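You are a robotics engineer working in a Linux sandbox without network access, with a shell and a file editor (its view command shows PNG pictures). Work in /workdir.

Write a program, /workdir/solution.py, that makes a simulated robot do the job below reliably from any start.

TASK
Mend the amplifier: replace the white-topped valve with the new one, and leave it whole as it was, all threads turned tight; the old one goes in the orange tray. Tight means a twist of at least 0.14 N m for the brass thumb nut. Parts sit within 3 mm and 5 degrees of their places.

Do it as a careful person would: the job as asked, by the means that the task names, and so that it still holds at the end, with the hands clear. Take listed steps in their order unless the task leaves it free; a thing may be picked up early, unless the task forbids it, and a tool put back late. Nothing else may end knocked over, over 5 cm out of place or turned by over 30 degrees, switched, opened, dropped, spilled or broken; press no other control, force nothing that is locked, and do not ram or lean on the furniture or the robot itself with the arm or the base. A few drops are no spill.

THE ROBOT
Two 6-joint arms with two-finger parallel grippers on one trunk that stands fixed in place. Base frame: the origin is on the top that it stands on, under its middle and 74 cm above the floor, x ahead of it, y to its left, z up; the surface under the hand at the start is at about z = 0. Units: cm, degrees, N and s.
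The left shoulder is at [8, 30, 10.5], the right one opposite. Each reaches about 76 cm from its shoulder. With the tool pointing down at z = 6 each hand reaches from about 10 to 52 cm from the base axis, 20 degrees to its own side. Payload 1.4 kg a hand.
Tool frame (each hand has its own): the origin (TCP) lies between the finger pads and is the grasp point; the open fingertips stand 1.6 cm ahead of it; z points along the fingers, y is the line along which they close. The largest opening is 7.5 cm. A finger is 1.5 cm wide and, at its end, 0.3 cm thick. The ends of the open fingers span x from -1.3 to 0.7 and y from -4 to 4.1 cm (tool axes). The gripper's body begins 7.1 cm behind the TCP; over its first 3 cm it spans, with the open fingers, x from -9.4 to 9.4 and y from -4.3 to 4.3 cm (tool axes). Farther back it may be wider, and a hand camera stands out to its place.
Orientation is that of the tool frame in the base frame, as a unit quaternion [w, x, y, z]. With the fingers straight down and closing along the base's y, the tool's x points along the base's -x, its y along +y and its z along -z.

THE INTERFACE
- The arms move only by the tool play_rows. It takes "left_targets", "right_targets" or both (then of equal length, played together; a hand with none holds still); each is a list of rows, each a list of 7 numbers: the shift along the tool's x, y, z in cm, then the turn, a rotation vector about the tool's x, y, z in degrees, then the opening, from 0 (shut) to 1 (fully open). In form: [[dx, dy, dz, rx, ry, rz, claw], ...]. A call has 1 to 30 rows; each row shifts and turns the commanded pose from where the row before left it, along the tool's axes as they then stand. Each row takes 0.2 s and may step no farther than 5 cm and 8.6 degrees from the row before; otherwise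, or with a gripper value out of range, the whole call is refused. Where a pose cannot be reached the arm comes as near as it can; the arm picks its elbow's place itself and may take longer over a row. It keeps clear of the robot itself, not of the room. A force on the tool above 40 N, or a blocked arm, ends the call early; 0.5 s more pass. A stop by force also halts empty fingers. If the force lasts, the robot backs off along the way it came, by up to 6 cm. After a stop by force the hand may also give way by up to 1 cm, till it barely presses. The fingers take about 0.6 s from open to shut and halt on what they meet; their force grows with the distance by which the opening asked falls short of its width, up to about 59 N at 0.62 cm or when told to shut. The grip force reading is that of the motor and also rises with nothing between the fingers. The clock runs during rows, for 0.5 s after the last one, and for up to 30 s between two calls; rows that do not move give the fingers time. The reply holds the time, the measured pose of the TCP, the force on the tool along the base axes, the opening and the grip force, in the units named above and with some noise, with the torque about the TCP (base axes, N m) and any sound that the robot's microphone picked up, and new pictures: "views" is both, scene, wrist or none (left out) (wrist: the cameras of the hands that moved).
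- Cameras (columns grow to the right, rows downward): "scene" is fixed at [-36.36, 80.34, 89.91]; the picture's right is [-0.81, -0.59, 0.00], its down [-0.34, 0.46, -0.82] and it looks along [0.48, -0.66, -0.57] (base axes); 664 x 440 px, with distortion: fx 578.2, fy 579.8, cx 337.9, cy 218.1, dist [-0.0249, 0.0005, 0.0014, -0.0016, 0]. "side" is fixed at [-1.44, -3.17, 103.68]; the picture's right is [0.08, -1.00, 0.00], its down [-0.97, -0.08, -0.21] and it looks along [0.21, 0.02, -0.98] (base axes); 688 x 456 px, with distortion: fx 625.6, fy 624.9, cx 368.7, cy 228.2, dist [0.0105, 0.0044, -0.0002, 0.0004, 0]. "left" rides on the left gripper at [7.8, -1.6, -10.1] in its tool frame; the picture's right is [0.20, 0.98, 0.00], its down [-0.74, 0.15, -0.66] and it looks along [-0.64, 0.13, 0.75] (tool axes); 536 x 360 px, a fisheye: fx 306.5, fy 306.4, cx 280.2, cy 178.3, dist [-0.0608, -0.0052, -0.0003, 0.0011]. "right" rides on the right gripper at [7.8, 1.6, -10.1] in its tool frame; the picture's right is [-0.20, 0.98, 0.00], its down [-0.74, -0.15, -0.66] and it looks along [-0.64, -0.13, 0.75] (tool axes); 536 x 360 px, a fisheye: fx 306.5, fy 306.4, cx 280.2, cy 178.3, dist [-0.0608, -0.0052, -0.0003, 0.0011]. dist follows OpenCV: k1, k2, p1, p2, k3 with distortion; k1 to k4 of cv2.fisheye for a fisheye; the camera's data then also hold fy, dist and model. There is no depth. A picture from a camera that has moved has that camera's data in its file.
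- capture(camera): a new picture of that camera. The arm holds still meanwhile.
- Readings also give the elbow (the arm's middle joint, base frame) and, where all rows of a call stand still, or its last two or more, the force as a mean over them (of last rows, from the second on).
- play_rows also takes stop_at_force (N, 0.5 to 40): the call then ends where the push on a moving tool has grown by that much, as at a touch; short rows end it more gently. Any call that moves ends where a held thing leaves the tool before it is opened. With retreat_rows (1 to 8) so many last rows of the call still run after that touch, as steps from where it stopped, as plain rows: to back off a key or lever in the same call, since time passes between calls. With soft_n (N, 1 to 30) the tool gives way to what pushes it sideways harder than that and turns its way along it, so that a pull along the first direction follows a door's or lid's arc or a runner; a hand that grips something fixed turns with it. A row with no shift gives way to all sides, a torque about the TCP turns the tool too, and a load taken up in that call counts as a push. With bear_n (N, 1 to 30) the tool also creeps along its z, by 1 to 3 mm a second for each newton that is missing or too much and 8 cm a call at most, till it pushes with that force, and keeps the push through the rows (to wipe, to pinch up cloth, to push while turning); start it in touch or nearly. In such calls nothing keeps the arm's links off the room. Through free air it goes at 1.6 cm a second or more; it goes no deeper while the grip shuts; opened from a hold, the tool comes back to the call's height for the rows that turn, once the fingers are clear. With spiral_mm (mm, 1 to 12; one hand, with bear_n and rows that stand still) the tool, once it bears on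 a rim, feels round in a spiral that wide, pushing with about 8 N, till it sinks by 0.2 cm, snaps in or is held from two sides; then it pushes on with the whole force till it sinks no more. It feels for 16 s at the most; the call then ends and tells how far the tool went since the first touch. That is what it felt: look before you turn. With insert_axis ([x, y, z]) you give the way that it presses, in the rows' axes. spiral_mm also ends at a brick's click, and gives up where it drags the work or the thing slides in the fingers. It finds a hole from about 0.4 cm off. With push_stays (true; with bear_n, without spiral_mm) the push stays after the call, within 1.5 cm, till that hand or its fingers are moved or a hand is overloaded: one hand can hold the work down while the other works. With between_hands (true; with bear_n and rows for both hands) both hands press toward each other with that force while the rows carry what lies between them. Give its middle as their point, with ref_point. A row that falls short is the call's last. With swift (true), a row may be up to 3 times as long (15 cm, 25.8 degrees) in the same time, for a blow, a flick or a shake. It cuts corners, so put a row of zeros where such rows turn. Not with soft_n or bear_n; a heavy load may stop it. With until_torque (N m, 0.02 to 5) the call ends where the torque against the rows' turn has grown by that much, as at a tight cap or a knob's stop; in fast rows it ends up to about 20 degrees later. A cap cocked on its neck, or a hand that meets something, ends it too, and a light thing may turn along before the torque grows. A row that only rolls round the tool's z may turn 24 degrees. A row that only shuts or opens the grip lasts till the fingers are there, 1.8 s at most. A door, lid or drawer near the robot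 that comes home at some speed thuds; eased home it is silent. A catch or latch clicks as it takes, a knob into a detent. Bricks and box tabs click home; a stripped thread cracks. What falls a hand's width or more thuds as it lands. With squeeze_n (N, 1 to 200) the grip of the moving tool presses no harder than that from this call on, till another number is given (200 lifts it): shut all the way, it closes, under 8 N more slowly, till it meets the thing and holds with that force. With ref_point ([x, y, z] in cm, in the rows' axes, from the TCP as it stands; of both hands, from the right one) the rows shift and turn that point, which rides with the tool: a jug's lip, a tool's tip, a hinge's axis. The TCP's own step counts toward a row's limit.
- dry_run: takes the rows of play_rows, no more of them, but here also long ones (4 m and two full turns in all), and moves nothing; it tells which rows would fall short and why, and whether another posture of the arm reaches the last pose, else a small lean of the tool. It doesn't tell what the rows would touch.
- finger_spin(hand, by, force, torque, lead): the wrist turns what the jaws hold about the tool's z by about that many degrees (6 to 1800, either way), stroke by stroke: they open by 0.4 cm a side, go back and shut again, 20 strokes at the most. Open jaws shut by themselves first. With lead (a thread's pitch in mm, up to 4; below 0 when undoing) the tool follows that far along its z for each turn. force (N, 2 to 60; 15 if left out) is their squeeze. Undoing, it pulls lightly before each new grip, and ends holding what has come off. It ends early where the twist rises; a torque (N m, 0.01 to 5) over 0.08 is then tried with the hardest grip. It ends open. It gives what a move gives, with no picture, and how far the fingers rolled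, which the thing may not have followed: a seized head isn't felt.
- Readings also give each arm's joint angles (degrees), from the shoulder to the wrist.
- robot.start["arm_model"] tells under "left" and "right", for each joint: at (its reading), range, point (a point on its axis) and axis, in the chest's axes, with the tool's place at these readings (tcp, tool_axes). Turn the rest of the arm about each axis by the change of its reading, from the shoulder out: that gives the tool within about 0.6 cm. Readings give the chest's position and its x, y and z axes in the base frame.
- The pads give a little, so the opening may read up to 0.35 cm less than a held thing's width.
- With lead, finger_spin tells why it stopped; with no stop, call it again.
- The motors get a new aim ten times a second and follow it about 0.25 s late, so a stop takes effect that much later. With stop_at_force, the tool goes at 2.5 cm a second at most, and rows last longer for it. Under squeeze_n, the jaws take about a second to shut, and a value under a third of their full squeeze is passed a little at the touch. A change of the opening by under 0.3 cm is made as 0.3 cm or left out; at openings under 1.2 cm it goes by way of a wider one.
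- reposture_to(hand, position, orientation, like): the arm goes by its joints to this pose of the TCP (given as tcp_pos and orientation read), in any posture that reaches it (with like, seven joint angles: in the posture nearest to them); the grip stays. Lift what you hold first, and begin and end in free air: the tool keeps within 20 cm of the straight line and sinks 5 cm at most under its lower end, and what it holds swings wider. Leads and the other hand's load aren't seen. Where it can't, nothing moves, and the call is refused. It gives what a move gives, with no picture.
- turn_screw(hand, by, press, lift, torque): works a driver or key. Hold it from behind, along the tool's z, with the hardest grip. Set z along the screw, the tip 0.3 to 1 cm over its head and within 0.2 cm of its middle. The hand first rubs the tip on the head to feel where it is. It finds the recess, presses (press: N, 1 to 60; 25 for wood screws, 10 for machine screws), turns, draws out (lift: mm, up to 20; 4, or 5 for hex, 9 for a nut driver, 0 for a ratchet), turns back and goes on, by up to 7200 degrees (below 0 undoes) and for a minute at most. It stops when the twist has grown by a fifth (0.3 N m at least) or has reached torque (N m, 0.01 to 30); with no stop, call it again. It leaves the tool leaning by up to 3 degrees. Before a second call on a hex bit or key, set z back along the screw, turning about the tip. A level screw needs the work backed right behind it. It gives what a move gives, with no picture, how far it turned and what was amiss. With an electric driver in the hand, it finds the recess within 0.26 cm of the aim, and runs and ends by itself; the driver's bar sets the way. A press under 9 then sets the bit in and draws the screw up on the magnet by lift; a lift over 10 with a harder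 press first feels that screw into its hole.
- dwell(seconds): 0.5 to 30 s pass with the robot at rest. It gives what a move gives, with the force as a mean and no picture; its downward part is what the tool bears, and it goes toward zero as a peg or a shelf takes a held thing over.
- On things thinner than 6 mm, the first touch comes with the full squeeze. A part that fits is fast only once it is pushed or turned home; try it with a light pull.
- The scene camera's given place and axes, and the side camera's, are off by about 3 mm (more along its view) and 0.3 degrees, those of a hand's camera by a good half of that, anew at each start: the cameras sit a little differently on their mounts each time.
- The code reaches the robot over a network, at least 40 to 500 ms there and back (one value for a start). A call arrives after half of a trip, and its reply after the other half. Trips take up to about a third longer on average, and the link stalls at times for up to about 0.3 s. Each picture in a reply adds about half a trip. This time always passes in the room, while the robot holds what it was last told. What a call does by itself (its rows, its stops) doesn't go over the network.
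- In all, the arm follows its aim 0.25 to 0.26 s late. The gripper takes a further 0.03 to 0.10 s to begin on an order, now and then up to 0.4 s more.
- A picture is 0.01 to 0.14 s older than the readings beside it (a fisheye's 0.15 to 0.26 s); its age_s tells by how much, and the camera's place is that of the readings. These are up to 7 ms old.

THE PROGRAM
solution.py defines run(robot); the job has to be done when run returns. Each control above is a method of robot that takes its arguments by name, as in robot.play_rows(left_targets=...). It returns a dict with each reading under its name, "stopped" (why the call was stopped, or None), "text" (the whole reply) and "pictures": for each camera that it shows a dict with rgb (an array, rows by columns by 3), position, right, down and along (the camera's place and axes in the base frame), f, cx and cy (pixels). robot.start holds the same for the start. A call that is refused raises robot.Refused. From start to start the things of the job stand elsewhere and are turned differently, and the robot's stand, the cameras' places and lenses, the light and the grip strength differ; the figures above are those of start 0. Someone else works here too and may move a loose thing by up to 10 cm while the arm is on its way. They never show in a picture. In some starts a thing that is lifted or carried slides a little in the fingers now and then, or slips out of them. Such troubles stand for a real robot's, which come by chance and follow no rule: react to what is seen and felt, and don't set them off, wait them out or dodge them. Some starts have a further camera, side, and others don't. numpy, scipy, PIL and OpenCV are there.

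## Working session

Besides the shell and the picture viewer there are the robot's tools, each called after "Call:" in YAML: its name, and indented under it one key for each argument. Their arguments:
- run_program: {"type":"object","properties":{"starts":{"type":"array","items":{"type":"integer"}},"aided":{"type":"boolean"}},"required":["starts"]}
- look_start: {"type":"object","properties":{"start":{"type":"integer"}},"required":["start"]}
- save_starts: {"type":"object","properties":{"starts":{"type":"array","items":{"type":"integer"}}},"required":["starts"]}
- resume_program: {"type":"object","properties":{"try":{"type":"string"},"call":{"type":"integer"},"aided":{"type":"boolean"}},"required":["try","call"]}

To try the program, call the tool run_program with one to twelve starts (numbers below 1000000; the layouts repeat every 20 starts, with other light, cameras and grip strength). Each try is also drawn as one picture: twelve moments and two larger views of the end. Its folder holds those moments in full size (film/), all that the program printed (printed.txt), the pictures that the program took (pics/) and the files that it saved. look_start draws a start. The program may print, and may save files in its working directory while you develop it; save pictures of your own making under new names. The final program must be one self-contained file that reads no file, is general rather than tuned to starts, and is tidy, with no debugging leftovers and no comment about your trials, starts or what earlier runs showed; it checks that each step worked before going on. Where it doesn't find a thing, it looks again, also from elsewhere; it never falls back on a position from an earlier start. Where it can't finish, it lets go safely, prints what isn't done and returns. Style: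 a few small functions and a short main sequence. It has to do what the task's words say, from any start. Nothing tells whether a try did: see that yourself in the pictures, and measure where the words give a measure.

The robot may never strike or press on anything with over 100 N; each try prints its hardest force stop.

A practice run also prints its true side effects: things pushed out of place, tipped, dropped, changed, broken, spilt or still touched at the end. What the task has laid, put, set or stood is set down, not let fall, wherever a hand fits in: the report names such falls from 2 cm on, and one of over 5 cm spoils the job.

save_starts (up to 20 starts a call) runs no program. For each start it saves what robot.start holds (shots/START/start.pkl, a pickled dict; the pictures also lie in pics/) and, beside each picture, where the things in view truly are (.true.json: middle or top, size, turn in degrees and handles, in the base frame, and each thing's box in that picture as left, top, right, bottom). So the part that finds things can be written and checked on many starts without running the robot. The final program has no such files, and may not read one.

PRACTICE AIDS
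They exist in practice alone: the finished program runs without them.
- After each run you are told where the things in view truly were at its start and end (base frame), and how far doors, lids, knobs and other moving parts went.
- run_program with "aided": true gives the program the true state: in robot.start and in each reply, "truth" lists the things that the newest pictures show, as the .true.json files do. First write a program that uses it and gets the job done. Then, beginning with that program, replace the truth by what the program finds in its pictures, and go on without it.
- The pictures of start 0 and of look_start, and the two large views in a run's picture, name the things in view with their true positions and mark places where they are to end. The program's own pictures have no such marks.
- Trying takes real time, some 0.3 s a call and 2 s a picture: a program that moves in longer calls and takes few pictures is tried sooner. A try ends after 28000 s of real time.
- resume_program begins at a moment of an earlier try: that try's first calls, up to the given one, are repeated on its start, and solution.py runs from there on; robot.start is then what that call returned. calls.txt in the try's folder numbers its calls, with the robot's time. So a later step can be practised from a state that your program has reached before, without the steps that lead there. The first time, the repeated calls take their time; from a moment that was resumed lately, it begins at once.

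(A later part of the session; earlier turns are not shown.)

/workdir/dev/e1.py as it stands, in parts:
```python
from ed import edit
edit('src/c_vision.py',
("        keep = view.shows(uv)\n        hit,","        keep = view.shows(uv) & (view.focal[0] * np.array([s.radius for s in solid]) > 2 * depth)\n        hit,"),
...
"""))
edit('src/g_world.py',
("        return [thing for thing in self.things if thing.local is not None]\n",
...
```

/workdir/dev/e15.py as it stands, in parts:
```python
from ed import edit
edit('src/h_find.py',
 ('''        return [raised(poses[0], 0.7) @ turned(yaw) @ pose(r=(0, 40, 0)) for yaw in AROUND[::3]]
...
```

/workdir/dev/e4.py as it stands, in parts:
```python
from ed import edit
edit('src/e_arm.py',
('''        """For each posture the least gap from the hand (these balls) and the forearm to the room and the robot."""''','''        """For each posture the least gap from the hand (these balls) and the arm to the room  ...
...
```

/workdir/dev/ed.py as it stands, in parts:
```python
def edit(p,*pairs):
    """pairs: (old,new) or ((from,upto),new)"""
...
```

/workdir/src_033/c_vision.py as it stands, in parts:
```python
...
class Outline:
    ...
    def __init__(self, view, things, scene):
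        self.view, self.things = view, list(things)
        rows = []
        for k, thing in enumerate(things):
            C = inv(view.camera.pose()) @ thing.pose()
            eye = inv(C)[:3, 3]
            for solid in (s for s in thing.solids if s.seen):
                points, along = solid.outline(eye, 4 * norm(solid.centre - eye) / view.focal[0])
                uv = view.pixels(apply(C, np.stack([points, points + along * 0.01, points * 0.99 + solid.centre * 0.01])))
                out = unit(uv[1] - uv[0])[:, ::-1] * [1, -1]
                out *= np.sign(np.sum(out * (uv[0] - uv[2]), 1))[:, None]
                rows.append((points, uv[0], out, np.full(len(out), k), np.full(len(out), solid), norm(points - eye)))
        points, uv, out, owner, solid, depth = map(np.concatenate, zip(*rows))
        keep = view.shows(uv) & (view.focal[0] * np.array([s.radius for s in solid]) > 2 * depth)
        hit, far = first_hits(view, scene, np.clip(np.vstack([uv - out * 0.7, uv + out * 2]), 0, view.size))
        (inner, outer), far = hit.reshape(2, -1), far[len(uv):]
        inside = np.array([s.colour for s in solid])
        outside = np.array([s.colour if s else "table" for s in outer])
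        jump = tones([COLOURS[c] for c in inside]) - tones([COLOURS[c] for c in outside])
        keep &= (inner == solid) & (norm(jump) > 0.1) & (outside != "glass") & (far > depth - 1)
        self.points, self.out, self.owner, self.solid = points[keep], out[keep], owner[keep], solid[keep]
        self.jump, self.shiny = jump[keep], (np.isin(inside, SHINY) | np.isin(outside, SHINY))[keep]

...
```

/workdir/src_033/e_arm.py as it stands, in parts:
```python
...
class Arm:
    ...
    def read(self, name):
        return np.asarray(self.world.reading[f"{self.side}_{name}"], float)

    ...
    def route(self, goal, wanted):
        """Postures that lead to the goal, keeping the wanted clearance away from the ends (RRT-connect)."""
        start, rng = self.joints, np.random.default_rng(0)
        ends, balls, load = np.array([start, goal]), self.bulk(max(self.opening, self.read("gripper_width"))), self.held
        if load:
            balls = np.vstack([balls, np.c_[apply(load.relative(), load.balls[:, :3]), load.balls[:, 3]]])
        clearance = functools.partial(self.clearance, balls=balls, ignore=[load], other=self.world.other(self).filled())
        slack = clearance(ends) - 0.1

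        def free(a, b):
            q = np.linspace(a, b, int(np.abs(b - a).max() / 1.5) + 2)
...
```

```bash
cd /workdir; cat > dev/e18.py <<'EOF'
from ed import edit
import re
edit('src/c_vision.py',
 ('self.points, self.out, self.owner, self.solid = points[keep], out[keep], owner[keep], solid[keep]',
  'self.points, self.out, self.owner = points[keep], out[keep], owner[keep]'))
for f in ('src/g_world.py','src/h_find.py'):
    s=open(f).read(); s=re.sub(r'\btrials\b','guesses',s); s=re.sub(r'\btrial\b','guess',s); open(f,'w').write(s)
edit('src/e_arm.py',('start, rng = self.joints, np.random.default_rng(0)','start, rng = self.joints, self.world.rng'))
EOF
PYTHONPATH=dev python3 dev/e18.py; grep -n "guess" src/*.py | cut -c1-150; cd dev; python3 build.py; bash fakeall.sh 1 2 4 5 6 8 9 11 12 14 15 16 17 18; python3 build.py final; python3 lint.py | grep -v "methods \[\]"; md5sum ../solution.py; cp ../solution.py ../final_034.py; rm -rf ../src_033; cp -r ../src ../src_034
```

```text
src/g_world.py:141:        view, guesses = self.view(arm.camera), []
src/g_world.py:149:            guesses.append((seen.get(thing, 0) - 0.015 * much, seen, self.belief.save()))
src/g_world.py:150:            if guesses[0][0] > 0.85:
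src/g_world.py:152:        _, seen, saved = max(guesses, key=lambda guess: guess[0])
src/h_find.py:82:    twin, stills, guesses = thing.twin(Belief()), [], [(0, T, FLAT) for T in poses]
src/h_find.py:86:        guesses += [(0, T, ASKEW) for T in tilted(thing, poses)]
src/h_find.py:93:        guesses = [try_pose(fitted, stills, T, doubt) for _, T, doubt in guesses]
src/h_find.py:94:        score, T, doubt = max(guesses, key=lambda guess: guess[0])
src/h_find.py:95:        P("recognise", thing.name, np.array([t[0] for t in guesses]), T[:3, 3], "lean %.0f" % lean(T))  # DEV
2: OK cpu 15 s, memory 313 MB  sim 557 cpu 15 calls 362 
1: OK cpu 17 s, memory 296 MB  sim 553 cpu 17 calls 361 
4: OK cpu 16 s, memory 286 MB  sim 547 cpu 16 calls 362 
5: OK cpu 16 s, memory 279 MB  sim 564 cpu 16 calls 364 
8: OK cpu 15 s, memory 273 MB  sim 541 cpu 15 calls 362 
6: OK cpu 21 s, memory 279 MB  sim 569 cpu 21 calls 365 
11: OK cpu 15 s, memory 274 MB  sim 568 cpu 15 calls 366 
9: OK cpu 27 s, memory 273 MB  sim 550 cpu 27 calls 363 
14: OK cpu 15 s, memory 275 MB  sim 538 cpu 15 calls 360 
12: OK cpu 24 s, memory 281 MB  sim 551 cpu 24 calls 375 
16: OK cpu 16 s, memory 278 MB  sim 559 cpu 16 calls 361 
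15: OK cpu 18 s, memory 280 MB  sim 557 cpu 18 calls 362 
17: OK cpu 17 s, memory 272 MB  sim 560 cpu 17 calls 364 
18: OK cpu 21 s, memory 297 MB  sim 545 cpu 21 calls 360 
unused globals set()
unread attrs set()
unused local steep {'goals'}
long route 38
unused local liking {'grips'}
unused local liking {'grips'}
lines 1968 longest 130 False []
8c024e084aa6861873ce493ecbd67862  ../solution.py
```

Call:
run_program:
  starts: [136,137,138,139,140,141,142,143,144,145,146,147]

```text
start 136: the program ran to its end; ended at 1491 s after 842 calls; force stops 0; side effects: none; picture: runs/034_start136/film.png
truly, at the start (base frame, cm): valve amplifier middle [27.7, -0.4, 8.0], turned -89.0 degrees; valve guard middle [24.5, -0.4, 14.1], turned -89.0 degrees; valve middle [24.4, 4.6, 8.8], turned -89.0 degrees; valve middle [33.6, -18.3, 1.5], turned 44.0 degrees; valve middle [24.6, -5.4, 8.8], turned -89.0 degrees; brass thumb nut middle [24.3, 9.3, 15.5], turned -89.0 degrees; brass thumb nut middle [24.7, -10.1, 15.5], turned -89.0 degrees; white-topped valve middle [24.5, -0.4, 8.8], turned -89.0 degrees; orange tray top [42.7, 10.0, 0.4], turned -90.0 degrees; microphone grille middle [42.7, 27.0, 2.4], turned -90.0 degrees; blue microphone sleeve middle [42.7, 35.0, 3.3], turned -90.0 degrees; valve holder middle [41.7, -32.0, 1.7], turned 90.0 degrees; orange rubber damper middle [34.7, 28.0, 0.4], turned -90.0 degrees; yellow foam liner middle [34.7, 35.0, 1.5], turned -90.0 degrees; microphone capsule middle [27.7, 28.0, 1.1], turned -90.0 degrees; stand stem middle [27.7, 35.0, 2.4], turned -90.0 degrees
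truly, at the end (base frame, cm): valve amplifier middle [27.7, -0.4, 8.0], turned -89.0 degrees; valve guard middle [24.4, -0.3, 14.1], turned -89.0 degrees; valve middle [24.4, 4.6, 8.8], turned -89.0 degrees; valve middle [24.5, -0.4, 8.8], turned -89.0 degrees; valve middle [24.6, -5.4, 8.8], turned -89.0 degrees; brass thumb nut middle [24.3, 9.3, 15.5], turned -54.0 degrees; brass thumb nut middle [24.7, -10.1, 15.5], turned -43.0 degrees; white-topped valve middle [43.9, 10.8, 1.9], turned -115.0 degrees; orange tray top [42.8, 10.1, 0.4], turned -90.0 degrees; microphone capsule middle [27.7, 28.0, 1.1], turned -90.0 degrees; microphone grille middle [42.7, 27.0, 2.4], turned -90.0 degrees; orange rubber damper middle [34.7, 28.0, 0.4], turned -90.0 degrees; valve holder middle [41.7, -32.0, 1.7], turned 90.0 degrees; yellow foam liner middle [34.7, 35.0, 1.5], turned -90.0 degrees; stand stem middle [27.7, 35.0, 2.4], turned -90.0 degrees; valve amplifier volume knob middle [20.1, -9.3, 2.7], turned to -0.0 degrees (shut -135.0, open 135.0)
truly, parts that move: valve amplifier volume knob turns from -135 (shut) to 135 (open) degrees: 0 at the start, 0 to 0 on the way, -0 at the end
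Mishap at 'put nut on': the thumb nut is not where it was.
The new valve is in, the guard is on, both nuts are tight and the old valve lies in the tray.

start 137: the program ran to its end; ended at 1571 s after 833 calls; force stops 0; side effects: none; picture: runs/034_start137/film.png
truly, at the start (base frame, cm): valve amplifier middle [27.7, -1.1, 8.0], turned -96.0 degrees; valve guard middle [24.5, -0.7, 14.1], turned -96.0 degrees; valve middle [25.0, 4.3, 8.8], turned -96.0 degrees; valve middle [42.7, -1.8, 1.5], turned -23.0 degrees; valve middle [23.9, -5.7, 8.8], turned -96.0 degrees; brass thumb nut middle [25.5, 8.9, 15.5], turned -96.0 degrees; brass thumb nut middle [23.4, -10.4, 15.5], turned -96.0 degrees; white-topped valve middle [24.5, -0.7, 8.8], turned -96.0 degrees; orange tray top [44.0, 20.0, 0.4], turned 177.0 degrees; orange tray middle [44.0, 20.0, 1.4], turned 177.0 degrees; microphone grille middle [42.7, 47.0, 2.4], turned -90.0 degrees; valve holder middle [41.7, -12.0, 1.7], turned 90.0 degrees; orange rubber damper middle [34.7, 48.0, 0.4], turned -90.0 degrees; microphone capsule middle [27.7, 48.0, 1.1], turned -90.0 degrees; green circuit board middle [29.0, -52.0, 2.9], turned -90.0 degrees; blue microphone sleeve middle [42.7, 55.0, 3.3], turned -90.0 degrees
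truly, at the end (base frame, cm): valve amplifier middle [27.7, -1.1, 8.0], turned -96.0 degrees; valve guard middle [24.5, -0.8, 14.1], turned -96.0 degrees; valve middle [25.0, 4.3, 8.8], turned -96.0 degrees; valve middle [24.5, -0.7, 8.8], turned -96.0 degrees; valve middle [23.9, -5.7, 8.8], turned -96.0 degrees; brass thumb nut middle [25.5, 8.9, 15.5], turned 24.0 degrees; brass thumb nut middle [23.4, -10.4, 15.5], turned -3.0 degrees; white-topped valve middle [43.9, 20.5, 1.9], turned -11.0 degrees; orange tray top [44.0, 20.0, 0.4], turned 177.0 degrees; valve amplifier volume knob middle [19.0, -9.0, 2.7], turned to 0.0 degrees (shut -135.0, open 135.0); valve holder middle [41.7, -12.0, 1.7], turned 90.0 degrees; orange tray middle [44.0, 20.0, 1.4], turned 177.0 degrees; microphone capsule middle [27.7, 48.0, 1.1], turned -90.0 degrees; microphone grille middle [42.7, 47.0, 2.4], turned -90.0 degrees; orange rubber damper middle [34.7, 48.0, 0.4], turned -90.0 degrees; yellow drum pad middle [14.0, -45.0, 0.8], turned -87.0 degrees
truly, parts that move: valve amplifier volume knob turns from -135 (shut) to 135 (open) degrees: 0 at the start, 0 to 0 on the way, 0 at the end
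The new valve is in, the guard is on, both nuts are tight and the old valve lies in the tray.

start 138: the program ran to its end; ended at 1245 s after 739 calls; force stops 0; side effects: none; picture: runs/034_start138/film.png
truly, at the start (base frame, cm): valve amplifier middle [26.6, 0.5, 8.0], turned -63.0 degrees; valve guard middle [23.8, -1.0, 14.1], turned -63.0 degrees; valve middle [21.5, 3.5, 8.8], turned -63.0 degrees; valve middle [44.7, -1.7, 1.5], turned -40.0 degrees; valve middle [26.1, -5.4, 8.8], turned -63.0 degrees; brass thumb nut middle [19.4, 7.7, 15.5], turned -63.0 degrees; brass thumb nut middle [28.2, -9.6, 15.5], turned -63.0 degrees; white-topped valve middle [23.8, -1.0, 8.8], turned -63.0 degrees; orange tray top [42.7, 20.0, 0.4], turned -90.0 degrees; microphone grille middle [42.7, 37.0, 2.4], turned -90.0 degrees; valve holder middle [41.7, -22.0, 1.7], turned 90.0 degrees; orange tray middle [42.7, 20.0, 1.4], turned -90.0 degrees; orange rubber damper middle [34.7, 38.0, 0.4], turned -90.0 degrees; blue microphone sleeve middle [42.7, 45.0, 3.3], turned -90.0 degrees; microphone capsule middle [27.7, 38.0, 1.1], turned -90.0 degrees; yellow foam liner middle [34.7, 45.0, 1.5], turned -90.0 degrees
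truly, at the end (base frame, cm): valve amplifier middle [26.6, 0.5, 8.0], turned -63.0 degrees; valve guard middle [23.7, -0.9, 14.1], turned -63.0 degrees; valve middle [21.5, 3.5, 8.8], turned -63.0 degrees; valve middle [23.8, -1.0, 8.8], turned -63.0 degrees; valve middle [26.0, -5.4, 8.8], turned -63.0 degrees; brass thumb nut middle [19.4, 7.7, 15.5], turned -82.0 degrees; brass thumb nut middle [28.2, -9.6, 15.5], turned 67.0 degrees; white-topped valve middle [42.8, 20.5, 1.9], turned -103.0 degrees; orange tray top [42.7, 20.0, 0.4], turned -90.0 degrees; valve holder middle [41.7, -22.0, 1.7], turned 90.0 degrees; valve amplifier volume knob middle [23.7, -10.9, 2.7], turned to -0.0 degrees (shut -135.0, open 135.0); orange tray middle [42.7, 20.0, 1.4], turned -90.0 degrees; microphone capsule middle [27.7, 38.0, 1.1], turned -90.0 degrees; microphone grille middle [42.7, 37.0, 2.4], turned -90.0 degrees; orange rubber damper middle [34.7, 38.0, 0.4], turned -90.0 degrees; yellow foam liner middle [34.7, 45.0, 1.5], turned -90.0 degrees
truly, parts that move: valve amplifier volume knob turns from -135 (shut) to 135 (open) degrees: 0 at the start, 0 to 0 on the way, -0 at the end
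The new valve is in, the guard is on, both nuts are tight and the old valve lies in the tray.

start 139: the program ran to its end; ended at 1787 s after 970 calls; force stops 0; side effects: none; picture: runs/034_start139/film.png
truly, at the start (base frame, cm): valve amplifier middle [22.3, -7.5, 8.0], turned -129.0 degrees; valve guard middle [19.8, -5.5, 14.1], turned -129.0 degrees; valve middle [22.9, -1.6, 8.8], turned -129.0 degrees; valve middle [40.1, -10.6, 1.5], turned -134.0 degrees; valve middle [16.6, -9.3, 8.8], turned -129.0 degrees; brass thumb nut middle [25.9, 2.1, 15.5], turned -129.0 degrees; brass thumb nut middle [13.7, -13.0, 15.5], turned -129.0 degrees; white-topped valve middle [19.8, -5.5, 8.8], turned -129.0 degrees; orange tray top [37.7, 15.0, 0.4], turned -90.0 degrees; microphone grille middle [37.7, 32.0, 2.4], turned -90.0 degrees; valve holder middle [36.7, -27.0, 1.7], turned 90.0 degrees; blue microphone sleeve middle [37.7, 40.0, 3.3], turned -90.0 degrees; orange rubber damper middle [29.7, 33.0, 0.4], turned -90.0 degrees; yellow foam liner middle [29.7, 40.0, 1.5], turned -90.0 degrees; orange tray middle [37.7, 15.0, 1.4], turned -90.0 degrees; microphone capsule middle [22.7, 33.0, 1.1], turned -90.0 degrees
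truly, at the end (base frame, cm): valve amplifier middle [22.3, -7.5, 8.0], turned -129.0 degrees; valve guard middle [19.8, -5.5, 14.1], turned -129.0 degrees; valve middle [22.9, -1.6, 8.8], turned -129.0 degrees; valve middle [19.8, -5.5, 8.8], turned -129.0 degrees; valve middle [16.6, -9.3, 8.8], turned -129.0 degrees; brass thumb nut middle [25.9, 2.1, 15.5], turned -75.0 degrees; brass thumb nut middle [13.7, -13.0, 15.5], turned -84.0 degrees; white-topped valve middle [38.2, 17.5, 1.9], turned -92.0 degrees; orange tray top [37.7, 15.1, 0.4], turned -90.0 degrees; valve holder middle [36.7, -27.0, 1.7], turned 90.0 degrees; microphone grille middle [37.7, 32.0, 2.4], turned -90.0 degrees; microphone capsule middle [22.7, 33.0, 1.1], turned -90.0 degrees; orange rubber damper middle [29.7, 33.0, 0.4], turned -90.0 degrees; orange tray middle [37.7, 15.1, 1.4], turned -90.0 degrees; blue microphone sleeve middle [37.7, 40.0, 3.3], turned -90.0 degrees; yellow foam liner middle [29.7, 40.0, 1.5], turned -90.0 degrees
truly, parts that move: valve amplifier volume knob turns from -135 (shut) to 135 (open) degrees: 0 at the start, 0 to 0 on the way, 0 at the end
Mishap at 'plug in': the new valve is not where it was.
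Mishap at 'put guard on': the guard is not where it was.
Mishap at 'put guard on': the guard slipped out of the fingers.
The new valve is in, the guard is on, both nuts are tight and the old valve lies in the tray.

start 140: the program ran to its end; ended at 1476 s after 849 calls; force stops 0; side effects: none; picture: runs/034_start140/film.png
truly, at the start (base frame, cm): valve amplifier middle [23.2, -0.9, 8.0], turned -94.0 degrees; valve guard middle [20.0, -0.7, 14.1], turned -94.0 degrees; valve middle [20.4, 4.3, 8.8], turned -94.0 degrees; valve middle [19.4, -23.1, 1.5], turned -98.0 degrees; valve middle [19.6, -5.7, 8.8], turned -94.0 degrees; brass thumb nut middle [20.7, 9.0, 15.5], turned -94.0 degrees; brass thumb nut middle [19.2, -10.3, 15.5], turned -94.0 degrees; white-topped valve middle [20.0, -0.7, 8.8], turned -94.0 degrees; orange tray top [32.7, 20.0, 0.4], turned -90.0 degrees; microphone grille middle [32.7, 37.0, 2.4], turned -90.0 degrees; valve holder middle [31.7, -22.0, 1.7], turned 90.0 degrees; orange tray middle [32.7, 20.0, 1.4], turned -90.0 degrees; blue microphone sleeve middle [32.7, 45.0, 3.3], turned -90.0 degrees; orange rubber damper middle [24.7, 38.0, 0.4], turned -90.0 degrees; yellow foam liner middle [24.7, 45.0, 1.5], turned -90.0 degrees; microphone capsule middle [17.7, 38.0, 1.1], turned -90.0 degrees
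truly, at the end (base frame, cm): valve amplifier middle [23.2, -0.9, 8.0], turned -94.0 degrees; valve guard middle [19.9, -0.7, 14.1], turned -94.0 degrees; valve middle [20.4, 4.3, 8.8], turned -94.0 degrees; valve middle [20.0, -0.7, 8.8], turned -94.0 degrees; valve middle [19.6, -5.7, 8.8], turned -94.0 degrees; brass thumb nut middle [20.7, 9.0, 15.5], turned -153.0 degrees; brass thumb nut middle [19.2, -10.3, 15.5], turned -53.0 degrees; white-topped valve middle [33.2, 20.0, 1.9], turned -104.0 degrees; orange tray top [32.7, 20.0, 0.4], turned -90.0 degrees; valve holder middle [31.7, -22.0, 1.7], turned 90.0 degrees; orange tray middle [32.7, 20.0, 1.4], turned -90.0 degrees; microphone grille middle [32.7, 37.0, 2.4], turned -90.0 degrees; orange rubber damper middle [24.7, 38.0, 0.4], turned -90.0 degrees; blue microphone sleeve middle [32.7, 45.0, 3.3], turned -90.0 degrees; valve amplifier volume knob middle [14.8, -9.1, 2.7], turned to 0.0 degrees (shut -135.0, open 135.0); microphone capsule middle [17.7, 38.0, 1.1], turned -90.0 degrees
truly, parts that move: valve amplifier volume knob turns from -135 (shut) to 135 (open) degrees: 0 at the start, 0 to 0 on the way, 0 at the end
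The new valve is in, the guard is on, both nuts are tight and the old valve lies in the tray.

start 141: the program ran to its end; ended at 1431 s after 883 calls; force stops 0; side effects: none; picture: runs/034_start141/film.png
truly, at the start (base frame, cm): valve amplifier middle [22.0, 4.4, 8.0], turned -64.0 degrees; valve guard middle [19.1, 3.0, 14.1], turned -64.0 degrees; valve middle [16.9, 7.4, 8.8], turned -64.0 degrees; valve middle [19.9, -16.8, 1.5], turned -17.0 degrees; valve middle [21.3, -1.5, 8.8], turned -64.0 degrees; brass thumb nut middle [14.8, 11.6, 15.5], turned -64.0 degrees; brass thumb nut middle [23.4, -5.7, 15.5], turned -64.0 degrees; white-topped valve middle [19.1, 3.0, 8.8], turned -64.0 degrees; orange tray top [37.7, 25.0, 0.4], turned -90.0 degrees; orange tray middle [37.7, 25.0, 1.4], turned -90.0 degrees; microphone grille middle [37.7, 42.0, 2.4], turned -90.0 degrees; valve holder middle [36.7, -17.0, 1.7], turned 90.0 degrees; orange rubber damper middle [29.7, 43.0, 0.4], turned -90.0 degrees; blue microphone sleeve middle [37.7, 50.0, 3.3], turned -90.0 degrees; amplifier leaflet middle [56.7, 12.5, 13.3], turned -93.0 degrees; microphone capsule middle [22.7, 43.0, 1.1], turned -90.0 degrees
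truly, at the end (base frame, cm): valve amplifier middle [22.0, 4.4, 8.0], turned -64.0 degrees; valve guard middle [19.0, 3.0, 14.1], turned -64.0 degrees; valve middle [16.9, 7.4, 8.8], turned -64.0 degrees; valve middle [19.1, 3.0, 8.8], turned -64.0 degrees; brass thumb nut middle [14.8, 11.6, 15.5], turned 95.0 degrees; brass thumb nut middle [23.4, -5.7, 15.5], turned -84.0 degrees; white-topped valve middle [37.2, 24.5, 1.9], turned -112.0 degrees; orange tray top [37.7, 25.0, 0.4], turned -90.0 degrees; orange tray middle [37.7, 25.0, 1.4], turned -90.0 degrees; valve holder middle [36.7, -17.0, 1.7], turned 90.0 degrees; valve amplifier volume knob middle [18.9, -6.9, 2.7], turned to 0.0 degrees (shut -135.0, open 135.0); microphone grille middle [37.7, 42.0, 2.4], turned -90.0 degrees; amplifier leaflet middle [56.7, 12.5, 13.3], turned -93.0 degrees; microphone capsule middle [22.7, 43.0, 1.1], turned -90.0 degrees; orange rubber damper middle [29.7, 43.0, 0.4], turned -90.0 degrees; blue microphone sleeve middle [37.7, 50.0, 3.3], turned -90.0 degrees
truly, parts that move: valve amplifier volume knob turns from -135 (shut) to 135 (open) degrees: 0 at the start, 0 to 0 on the way, 0 at the end
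The new valve is in, the guard is on, both nuts are tight and the old valve lies in the tray.

start 142: the program ran to its end; ended at 1388 s after 873 calls; force stops 0; side effects: none; picture: runs/034_start142/film.png
truly, at the start (base frame, cm): valve amplifier middle [17.2, -5.6, 8.0], turned -83.0 degrees; valve guard middle [14.1, -6.0, 14.1], turned -83.0 degrees; valve middle [13.4, -1.1, 8.8], turned -83.0 degrees; valve middle [36.3, -20.0, 1.5], turned -23.0 degrees; valve middle [14.7, -11.0, 8.8], turned -83.0 degrees; brass thumb nut middle [12.9, 3.6, 15.5], turned -83.0 degrees; brass thumb nut middle [15.2, -15.7, 15.5], turned -83.0 degrees; white-topped valve middle [14.1, -6.0, 8.8], turned -83.0 degrees; orange tray top [30.6, 15.8, 0.4], turned -148.0 degrees; microphone grille middle [32.7, 42.0, 2.4], turned -90.0 degrees; valve holder middle [31.7, -17.0, 1.7], turned 90.0 degrees; orange tray middle [30.6, 15.8, 1.4], turned -148.0 degrees; orange rubber damper middle [24.7, 43.0, 0.4], turned -90.0 degrees; blue microphone sleeve middle [32.7, 50.0, 3.3], turned -90.0 degrees; yellow foam liner middle [24.7, 50.0, 1.5], turned -90.0 degrees; microphone capsule middle [17.7, 43.0, 1.1], turned -90.0 degrees
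truly, at the end (base frame, cm): valve amplifier middle [17.2, -5.6, 8.0], turned -83.0 degrees; valve guard middle [14.0, -6.0, 14.1], turned -83.0 degrees; valve middle [13.4, -1.1, 8.8], turned -83.0 degrees; valve middle [14.0, -6.0, 8.8], turned -82.0 degrees; valve middle [14.7, -11.0, 8.8], turned -83.0 degrees; brass thumb nut middle [12.9, 3.6, 15.5], turned 37.0 degrees; brass thumb nut middle [15.2, -15.7, 15.5], turned -123.0 degrees; white-topped valve middle [30.7, 17.2, 1.9], turned -171.0 degrees; orange tray top [30.6, 15.8, 0.4], turned -148.0 degrees; valve holder middle [31.7, -17.0, 1.7], turned 90.0 degrees; orange tray middle [30.6, 15.8, 1.4], turned -148.0 degrees; microphone grille middle [32.7, 42.0, 2.4], turned -90.0 degrees; valve amplifier volume knob middle [10.6, -15.3, 2.7], turned to 0.0 degrees (shut -135.0, open 135.0); amplifier leaflet middle [53.0, -3.8, 13.3], turned -90.0 degrees; orange rubber damper middle [24.7, 43.0, 0.4], turned -90.0 degrees; microphone capsule middle [17.7, 43.0, 1.1], turned -90.0 degrees
truly, parts that move: valve amplifier volume knob turns from -135 (shut) to 135 (open) degrees: 0 at the start, 0 to 0 on the way, 0 at the end
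The new valve is in, the guard is on, both nuts are tight and the old valve lies in the tray.

start 143: the program ran to its end; ended at 1626 s after 916 calls; force stops 0; side effects: none; picture: runs/034_start143/film.png
truly, at the start (base frame, cm): valve amplifier middle [16.2, 5.1, 8.0], turned -80.0 degrees; valve guard middle [13.1, 4.5, 14.1], turned -80.0 degrees; valve middle [12.2, 9.4, 8.8], turned -80.0 degrees; valve middle [23.8, -12.4, 1.5], turned -99.0 degrees; valve middle [14.0, -0.4, 8.8], turned -80.0 degrees; brass thumb nut middle [11.3, 14.0, 15.5], turned -80.0 degrees; brass thumb nut middle [14.8, -5.1, 15.5], turned -80.0 degrees; white-topped valve middle [13.1, 4.5, 8.8], turned -80.0 degrees; orange tray top [32.7, 20.0, 0.4], turned -90.0 degrees; microphone grille middle [32.7, 37.0, 2.4], turned -90.0 degrees; valve holder middle [31.7, -22.0, 1.7], turned 90.0 degrees; orange tray middle [32.7, 20.0, 1.4], turned -90.0 degrees; blue microphone sleeve middle [32.7, 45.0, 3.3], turned -90.0 degrees; orange rubber damper middle [24.7, 38.0, 0.4], turned -90.0 degrees; yellow foam liner middle [24.7, 45.0, 1.5], turned -90.0 degrees; microphone capsule middle [17.7, 38.0, 1.1], turned -90.0 degrees
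truly, at the end (base frame, cm): valve amplifier middle [16.2, 5.1, 8.0], turned -80.0 degrees; valve guard middle [13.1, 4.6, 14.1], turned -80.0 degrees; valve middle [12.2, 9.4, 8.8], turned -80.0 degrees; valve middle [13.1, 4.5, 8.8], turned -80.0 degrees; valve middle [14.0, -0.4, 8.8], turned -80.0 degrees; brass thumb nut middle [11.3, 14.0, 15.5], turned -43.0 degrees; brass thumb nut middle [14.8, -5.1, 15.5], turned -3.0 degrees; white-topped valve middle [32.7, 20.8, 1.9], turned -97.0 degrees; orange tray top [32.7, 20.0, 0.4], turned -90.0 degrees; valve holder middle [31.7, -22.0, 1.7], turned 90.0 degrees; orange tray middle [32.7, 20.0, 1.4], turned -90.0 degrees; microphone grille middle [32.7, 37.0, 2.4], turned -90.0 degrees; orange rubber damper middle [24.7, 38.0, 0.4], turned -90.0 degrees; blue microphone sleeve middle [32.7, 45.0, 3.3], turned -90.0 degrees; microphone capsule middle [17.7, 38.0, 1.1], turned -90.0 degrees; amplifier leaflet middle [51.5, -2.0, 13.3], turned -90.0 degrees
truly, parts that move: valve amplifier volume knob turns from -135 (shut) to 135 (open) degrees: 0 at the start, 0 to 0 on the way, 0 at the end
The new valve is in, the guard is on, both nuts are tight and the old valve lies in the tray.

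start 144: the program ran to its end; ended at 1635 s after 896 calls; force stops 0; side effects: none; picture: runs/034_start144/film.png
truly, at the start (base frame, cm): valve amplifier middle [17.7, -6.2, 8.0], turned -83.0 degrees; valve guard middle [14.6, -6.6, 14.1], turned -83.0 degrees; valve middle [14.0, -1.6, 8.8], turned -83.0 degrees; valve middle [17.7, 20.8, 1.5], turned 31.0 degrees; valve middle [15.1, -11.6, 8.8], turned -83.0 degrees; brass thumb nut middle [13.5, 3.0, 15.5], turned -83.0 degrees; brass thumb nut middle [15.7, -16.2, 15.5], turned -83.0 degrees; white-topped valve middle [14.6, -6.6, 8.8], turned -83.0 degrees; orange tray top [30.8, 24.1, 0.4], turned -84.0 degrees; orange tray middle [30.8, 24.1, 1.4], turned -84.0 degrees; microphone grille middle [32.7, 47.0, 2.4], turned -90.0 degrees; valve holder middle [31.7, -12.0, 1.7], turned 90.0 degrees; amplifier leaflet middle [51.5, 10.8, 13.3], turned -94.0 degrees; orange rubber damper middle [24.7, 48.0, 0.4], turned -90.0 degrees; blue microphone sleeve middle [32.7, 55.0, 3.3], turned -90.0 degrees; microphone capsule middle [17.7, 48.0, 1.1], turned -90.0 degrees
truly, at the end (base frame, cm): valve amplifier middle [17.7, -6.2, 8.0], turned -83.0 degrees; valve guard middle [14.5, -6.6, 14.1], turned -84.0 degrees; valve middle [14.0, -1.6, 8.8], turned -83.0 degrees; valve middle [14.6, -6.6, 8.8], turned -84.0 degrees; valve middle [15.1, -11.6, 8.8], turned -83.0 degrees; brass thumb nut middle [13.5, 3.0, 15.5], turned 7.0 degrees; brass thumb nut middle [15.7, -16.2, 15.5], turned -115.0 degrees; white-topped valve middle [32.1, 22.0, 1.9], turned 101.0 degrees; orange tray top [30.8, 24.1, 0.4], turned -84.0 degrees; valve holder middle [31.7, -12.0, 1.7], turned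 90.0 degrees; orange tray middle [30.8, 24.1, 1.4], turned -84.0 degrees; amplifier leaflet middle [51.5, 10.8, 13.3], turned -94.0 degrees; valve amplifier volume knob middle [11.0, -15.9, 2.7], turned to -0.0 degrees (shut -135.0, open 135.0); microphone grille middle [32.7, 47.0, 2.4], turned -90.0 degrees; orange rubber damper middle [24.7, 48.0, 0.4], turned -90.0 degrees; microphone capsule middle [17.7, 48.0, 1.1], turned -90.0 degrees
truly, parts that move: valve amplifier volume knob turns from -135 (shut) to 135 (open) degrees: 0 at the start, 0 to 0 on the way, -0 at the end
The new valve is in, the guard is on, both nuts are tight and the old valve lies in the tray.

start 145: the program ran to its end; ended at 1502 s after 832 calls; force stops 0; side effects: none; picture: runs/034_start145/film.png
truly, at the start (base frame, cm): valve amplifier middle [26.0, -6.0, 8.0], turned -84.0 degrees; valve guard middle [22.8, -6.3, 14.1], turned -84.0 degrees; valve middle [22.3, -1.3, 8.8], turned -84.0 degrees; valve middle [41.1, -15.7, 1.5], turned -179.0 degrees; valve middle [23.3, -11.3, 8.8], turned -84.0 degrees; brass thumb nut middle [21.9, 3.4, 15.5], turned -84.0 degrees; brass thumb nut middle [23.8, -15.9, 15.5], turned -84.0 degrees; white-topped valve middle [22.8, -6.3, 8.8], turned -84.0 degrees; orange tray top [42.7, 10.0, 0.4], turned -90.0 degrees; microphone grille middle [42.7, 27.0, 2.4], turned -90.0 degrees; blue microphone sleeve middle [42.7, 35.0, 3.3], turned -90.0 degrees; valve holder middle [41.7, -32.0, 1.7], turned 90.0 degrees; yellow foam liner middle [34.7, 35.0, 1.5], turned -90.0 degrees; orange rubber damper middle [34.7, 28.0, 0.4], turned -90.0 degrees; microphone capsule middle [27.7, 28.0, 1.1], turned -90.0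 degrees; stand stem middle [27.7, 35.0, 2.4], turned -90.0 degrees
truly, at the end (base frame, cm): valve amplifier middle [26.0, -6.0, 8.0], turned -84.0 degrees; valve guard middle [22.8, -6.3, 14.1], turned -85.0 degrees; valve middle [22.3, -1.3, 8.8], turned -84.0 degrees; valve middle [22.8, -6.3, 8.8], turned -84.0 degrees; valve middle [23.3, -11.3, 8.8], turned -84.0 degrees; brass thumb nut middle [21.9, 3.4, 15.5], turned -128.0 degrees; brass thumb nut middle [23.8, -15.9, 15.5], turned -107.0 degrees; white-topped valve middle [42.4, 10.6, 1.9], turned -88.0 degrees; orange tray top [42.7, 10.0, 0.4], turned -90.0 degrees; microphone capsule middle [27.7, 28.0, 1.1], turned -90.0 degrees; valve amplifier volume knob middle [19.2, -15.5, 2.7], turned to 0.0 degrees (shut -135.0, open 135.0); microphone grille middle [42.7, 27.0, 2.4], turned -90.0 degrees; orange rubber damper middle [34.7, 28.0, 0.4], turned -90.0 degrees; yellow foam liner middle [34.7, 35.0, 1.5], turned -90.0 degrees; stand stem middle [27.7, 35.0, 2.4], turned -90.0 degrees; valve holder middle [41.7, -32.0, 1.7], turned 90.0 degrees
truly, parts that move: valve amplifier volume knob turns from -135 (shut) to 135 (open) degrees: 0 at the start, 0 to 0 on the way, 0 at the end
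The new valve is in, the guard is on, both nuts are tight and the old valve lies in the tray.

start 146: the program ran to its end; ended at 1328 s after 718 calls; force stops 0; side effects: none; picture: runs/034_start146/film.png
truly, at the start (base frame, cm): valve amplifier middle [17.9, 3.6, 8.0], turned -85.0 degrees; valve guard middle [14.8, 3.4, 14.1], turned -85.0 degrees; valve middle [14.4, 8.4, 8.8], turned -85.0 degrees; valve middle [31.2, 3.3, 1.5], turned 176.0 degrees; valve middle [15.2, -1.6, 8.8], turned -85.0 degrees; brass thumb nut middle [14.0, 13.1, 15.5], turned -85.0 degrees; brass thumb nut middle [15.5, -6.3, 15.5], turned -85.0 degrees; white-topped valve middle [14.8, 3.4, 8.8], turned -85.0 degrees; orange tray top [27.7, 25.0, 0.4], turned -90.0 degrees; orange tray middle [27.7, 25.0, 1.4], turned -90.0 degrees; microphone grille middle [27.7, 42.0, 2.4], turned -90.0 degrees; valve holder middle [26.7, -17.0, 1.7], turned 90.0 degrees; blue microphone sleeve middle [27.7, 50.0, 3.3], turned -90.0 degrees; orange rubber damper middle [19.7, 43.0, 0.4], turned -90.0 degrees; amplifier leaflet middle [47.8, -0.9, 13.3], turned -88.0 degrees; yellow foam liner middle [19.7, 50.0, 1.5], turned -90.0 degrees
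truly, at the end (base frame, cm): valve amplifier middle [17.9, 3.6, 8.0], turned -85.0 degrees; valve guard middle [14.7, 3.4, 14.1], turned -86.0 degrees; valve middle [14.4, 8.4, 8.8], turned -85.0 degrees; valve middle [14.8, 3.4, 8.8], turned -86.0 degrees; valve middle [15.1, -1.6, 8.8], turned -85.0 degrees; brass thumb nut middle [14.0, 13.1, 15.5], turned -9.0 degrees; brass thumb nut middle [15.5, -6.3, 15.5], turned -81.0 degrees; white-topped valve middle [28.5, 26.4, 1.9], turned -70.0 degrees; orange tray top [27.7, 25.0, 0.4], turned -90.0 degrees; valve holder middle [26.7, -17.0, 1.7], turned 90.0 degrees; orange tray middle [27.7, 25.0, 1.4], turned -90.0 degrees; microphone grille middle [27.7, 42.0, 2.4], turned -90.0 degrees; amplifier leaflet middle [47.8, -0.9, 13.3], turned -88.0 degrees; orange rubber damper middle [19.7, 43.0, 0.4], turned -90.0 degrees; blue microphone sleeve middle [27.7, 50.0, 3.3], turned -90.0 degrees; valve amplifier volume knob middle [10.9, -5.7, 2.7], turned to 0.0 degrees (shut -135.0, open 135.0)
truly, parts that move: valve amplifier volume knob turns from -135 (shut) to 135 (open) degrees: 0 at the start, 0 to 0 on the way, 0 at the end
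The new valve is in, the guard is on, both nuts are tight and the old valve lies in the tray.

start 147: the program ran to its end; ended at 1413 s after 772 calls; force stops 0; side effects: none; picture: runs/034_start147/film.png
truly, at the start (base frame, cm): valve amplifier middle [26.0, -4.0, 8.0], turned -102.0 degrees; valve guard middle [22.9, -3.4, 14.1], turned -102.0 degrees; valve middle [23.9, 1.5, 8.8], turned -102.0 degrees; valve middle [41.7, -9.7, 1.5], turned -157.0 degrees; valve middle [21.9, -8.3, 8.8], turned -102.0 degrees; brass thumb nut middle [24.8, 6.1, 15.5], turned -102.0 degrees; brass thumb nut middle [20.9, -12.9, 15.5], turned -102.0 degrees; white-topped valve middle [22.9, -3.4, 8.8], turned -102.0 degrees; orange tray top [42.7, 10.0, 0.4], turned -90.0 degrees; microphone grille middle [42.7, 27.0, 2.4], turned -90.0 degrees; blue microphone sleeve middle [42.7, 35.0, 3.3], turned -90.0 degrees; valve holder middle [41.7, -32.0, 1.7], turned 90.0 degrees; orange rubber damper middle [34.7, 28.0, 0.4], turned -90.0 degrees; yellow foam liner middle [34.7, 35.0, 1.5], turned -90.0 degrees; microphone capsule middle [27.7, 28.0, 1.1], turned -90.0 degrees; stand stem middle [27.7, 35.0, 2.4], turned -90.0 degrees
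truly, at the end (base frame, cm): valve amplifier middle [26.0, -4.0, 8.0], turned -102.0 degrees; valve guard middle [22.9, -3.3, 14.1], turned -102.0 degrees; valve middle [23.9, 1.5, 8.8], turned -102.0 degrees; valve middle [22.9, -3.4, 8.8], turned -102.0 degrees; valve middle [21.9, -8.3, 8.8], turned -102.0 degrees; brass thumb nut middle [24.8, 6.1, 15.5], turned -36.0 degrees; brass thumb nut middle [20.9, -12.9, 15.5], turned -46.0 degrees; white-topped valve middle [43.5, 10.0, 1.9], turned 81.0 degrees; orange tray top [42.7, 10.0, 0.4], turned -90.0 degrees; microphone capsule middle [27.7, 28.0, 1.1], turned -90.0 degrees; microphone grille middle [42.7, 27.0, 2.4], turned -90.0 degrees; orange rubber damper middle [34.7, 28.0, 0.4], turned -90.0 degrees; yellow foam liner middle [34.7, 35.0, 1.5], turned -90.0 degrees; stand stem middle [27.7, 35.0, 2.4], turned -90.0 degrees; blue microphone sleeve middle [42.7, 35.0, 3.3], turned -90.0 degrees; valve holder middle [41.7, -32.0, 1.7], turned 90.0 degrees
truly, parts that move: valve amplifier volume knob turns from -135 (shut) to 135 (open) degrees: 0 at the start, 0 to 0 on the way, 0 at the end
The new valve is in, the guard is on, both nuts are tight and the old valve lies in the tray.
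```

View /workdir/runs/034_start141/film.png

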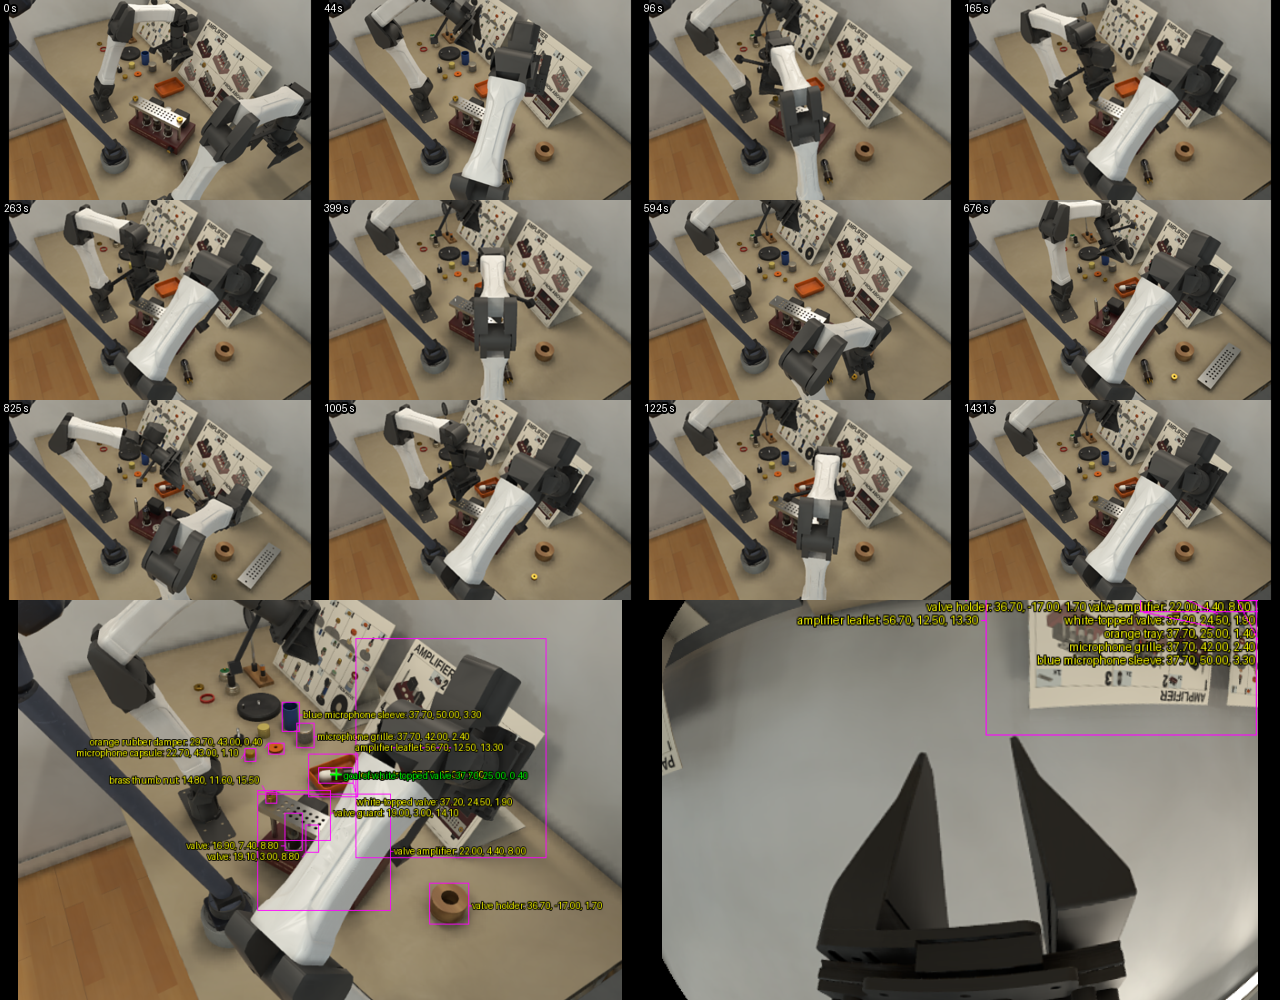

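```bash
cd /workdir
grep -n "heard\|stopped\|thud" runs/034_start139/calls.txt | cut -c1-160 | head -20; head -5 runs/034_start139/calls.txt | cut -c1-200; ls runs/034_start141/pics | tail -3; for s in 136 137 138 139 140 141 142 143 144 145 146 147; do echo $s $(grep -o "heard: [a-z ,]*" runs/034_start$s/calls.txt | sort | uniq -c | tr '\n' ' '); done
```

```text
1 2.3 s play_rows
2 5.7 s play_rows
3 7.5 s play_rows
4 10.8 s play_rows
5 11.1 s capture
926_scene.png
927_side.json
927_side.png
136
137
138
139
140
141
142
143
144
145
146
147
```

```bash
cd /workdir; ls runs/034_start141/pics/*.png | tail -8 | xargs -n1 basename | tr '\n' ' '; python3 - <<'EOF'
import glob,cv2,numpy as np
ims=[]
for run in ('034_start141','034_start139'):
    f=sorted(glob.glob(f'/workdir/runs/{run}/pics/*.png'),key=lambda p:int(p.split('/')[-1].split('_')[0]))
    hand=[p for p in f if 'left' in p or 'right' in p]
    for p in (hand[-1],f[-1]):
        im=cv2.resize(cv2.imread(p),(640,430)); cv2.putText(im,run+' '+p.split('/')[-1],(4,14),0,.5,(0,255,255),1); ims.append(im)
cv2.imwrite('/workdir/v/z.png',np.vstack([np.hstack(ims[:2]),np.hstack(ims[2:])]))
EOF
```

```text
863_right.png 870_right.png 883_right.png 895_right.png 907_right.png 921_right.png 926_scene.png 927_side.png 
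```

View /workdir/v/z.png

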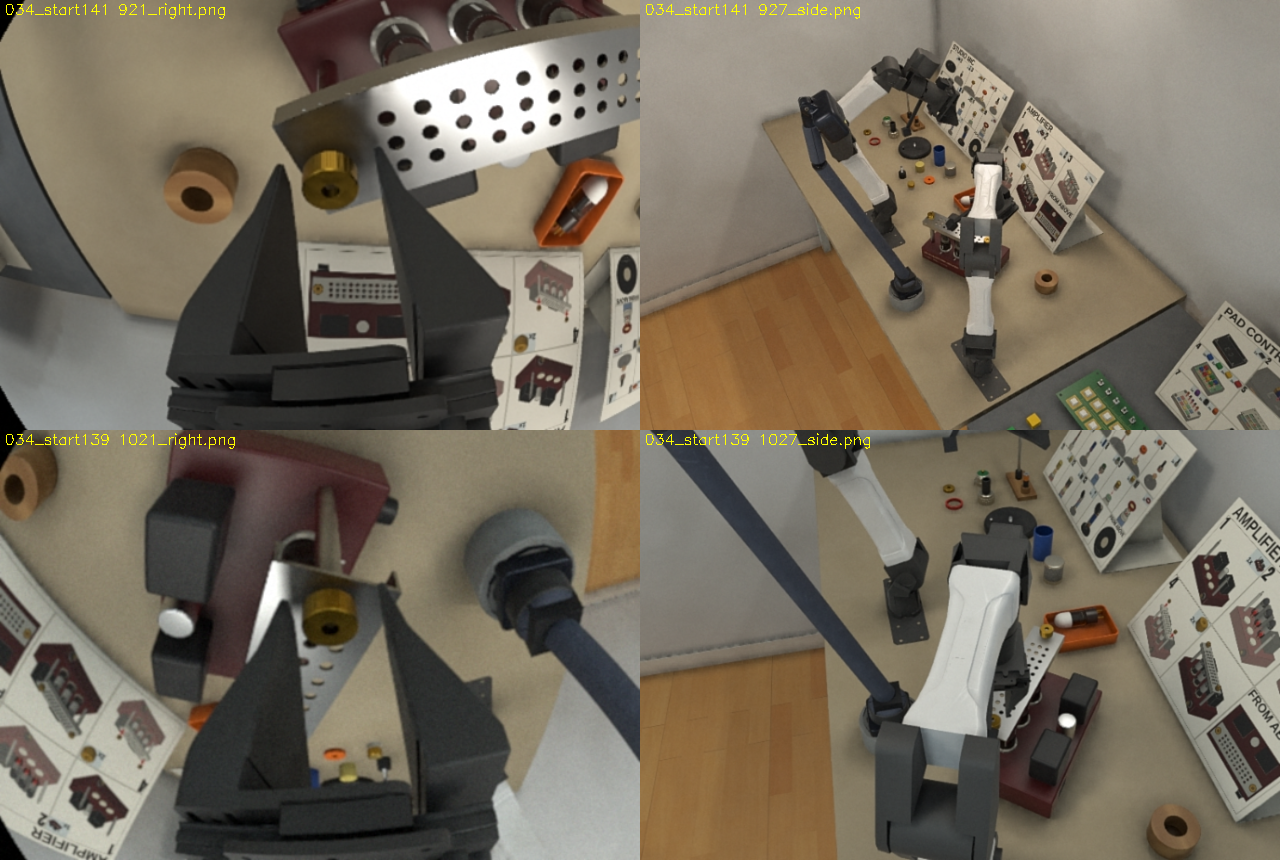

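```bash
cd /workdir; md5sum solution.py final_034.py; grep -h "twists" runs/033_start*/log.txt | awk 'NF>7' | tail -24 | cut -c1-110
```

```text
8c024e084aa6861873ce493ecbd67862  solution.py
8c024e084aa6861873ce493ecbd67862  final_034.py
  twists [ 0.05  0.09  0.1  -0.    0.14  0.25  0.26  0.26]
  twists [0.1  0.02 0.04 0.1  0.16 0.22 0.22]
  twists [0.13 0.15 0.16 0.16 0.14 0.09 0.07 0.12 0.15 0.31 0.28]
  twists [0.11 0.16 0.09 0.11 0.14 0.19 0.21 0.26]
  twists [0.05 0.09 0.07 0.1  0.07 0.15 0.03 0.05 0.12 0.14 0.18 0.2  0.22]
  twists [0.1  0.2  0.08 0.11 0.18 0.26 0.25]
  twists [0.05 0.05 0.19 0.06 0.09 0.15 0.27 0.21]
  twists [0.03 0.15 0.14 0.   0.16 0.2  0.24 0.24]
```

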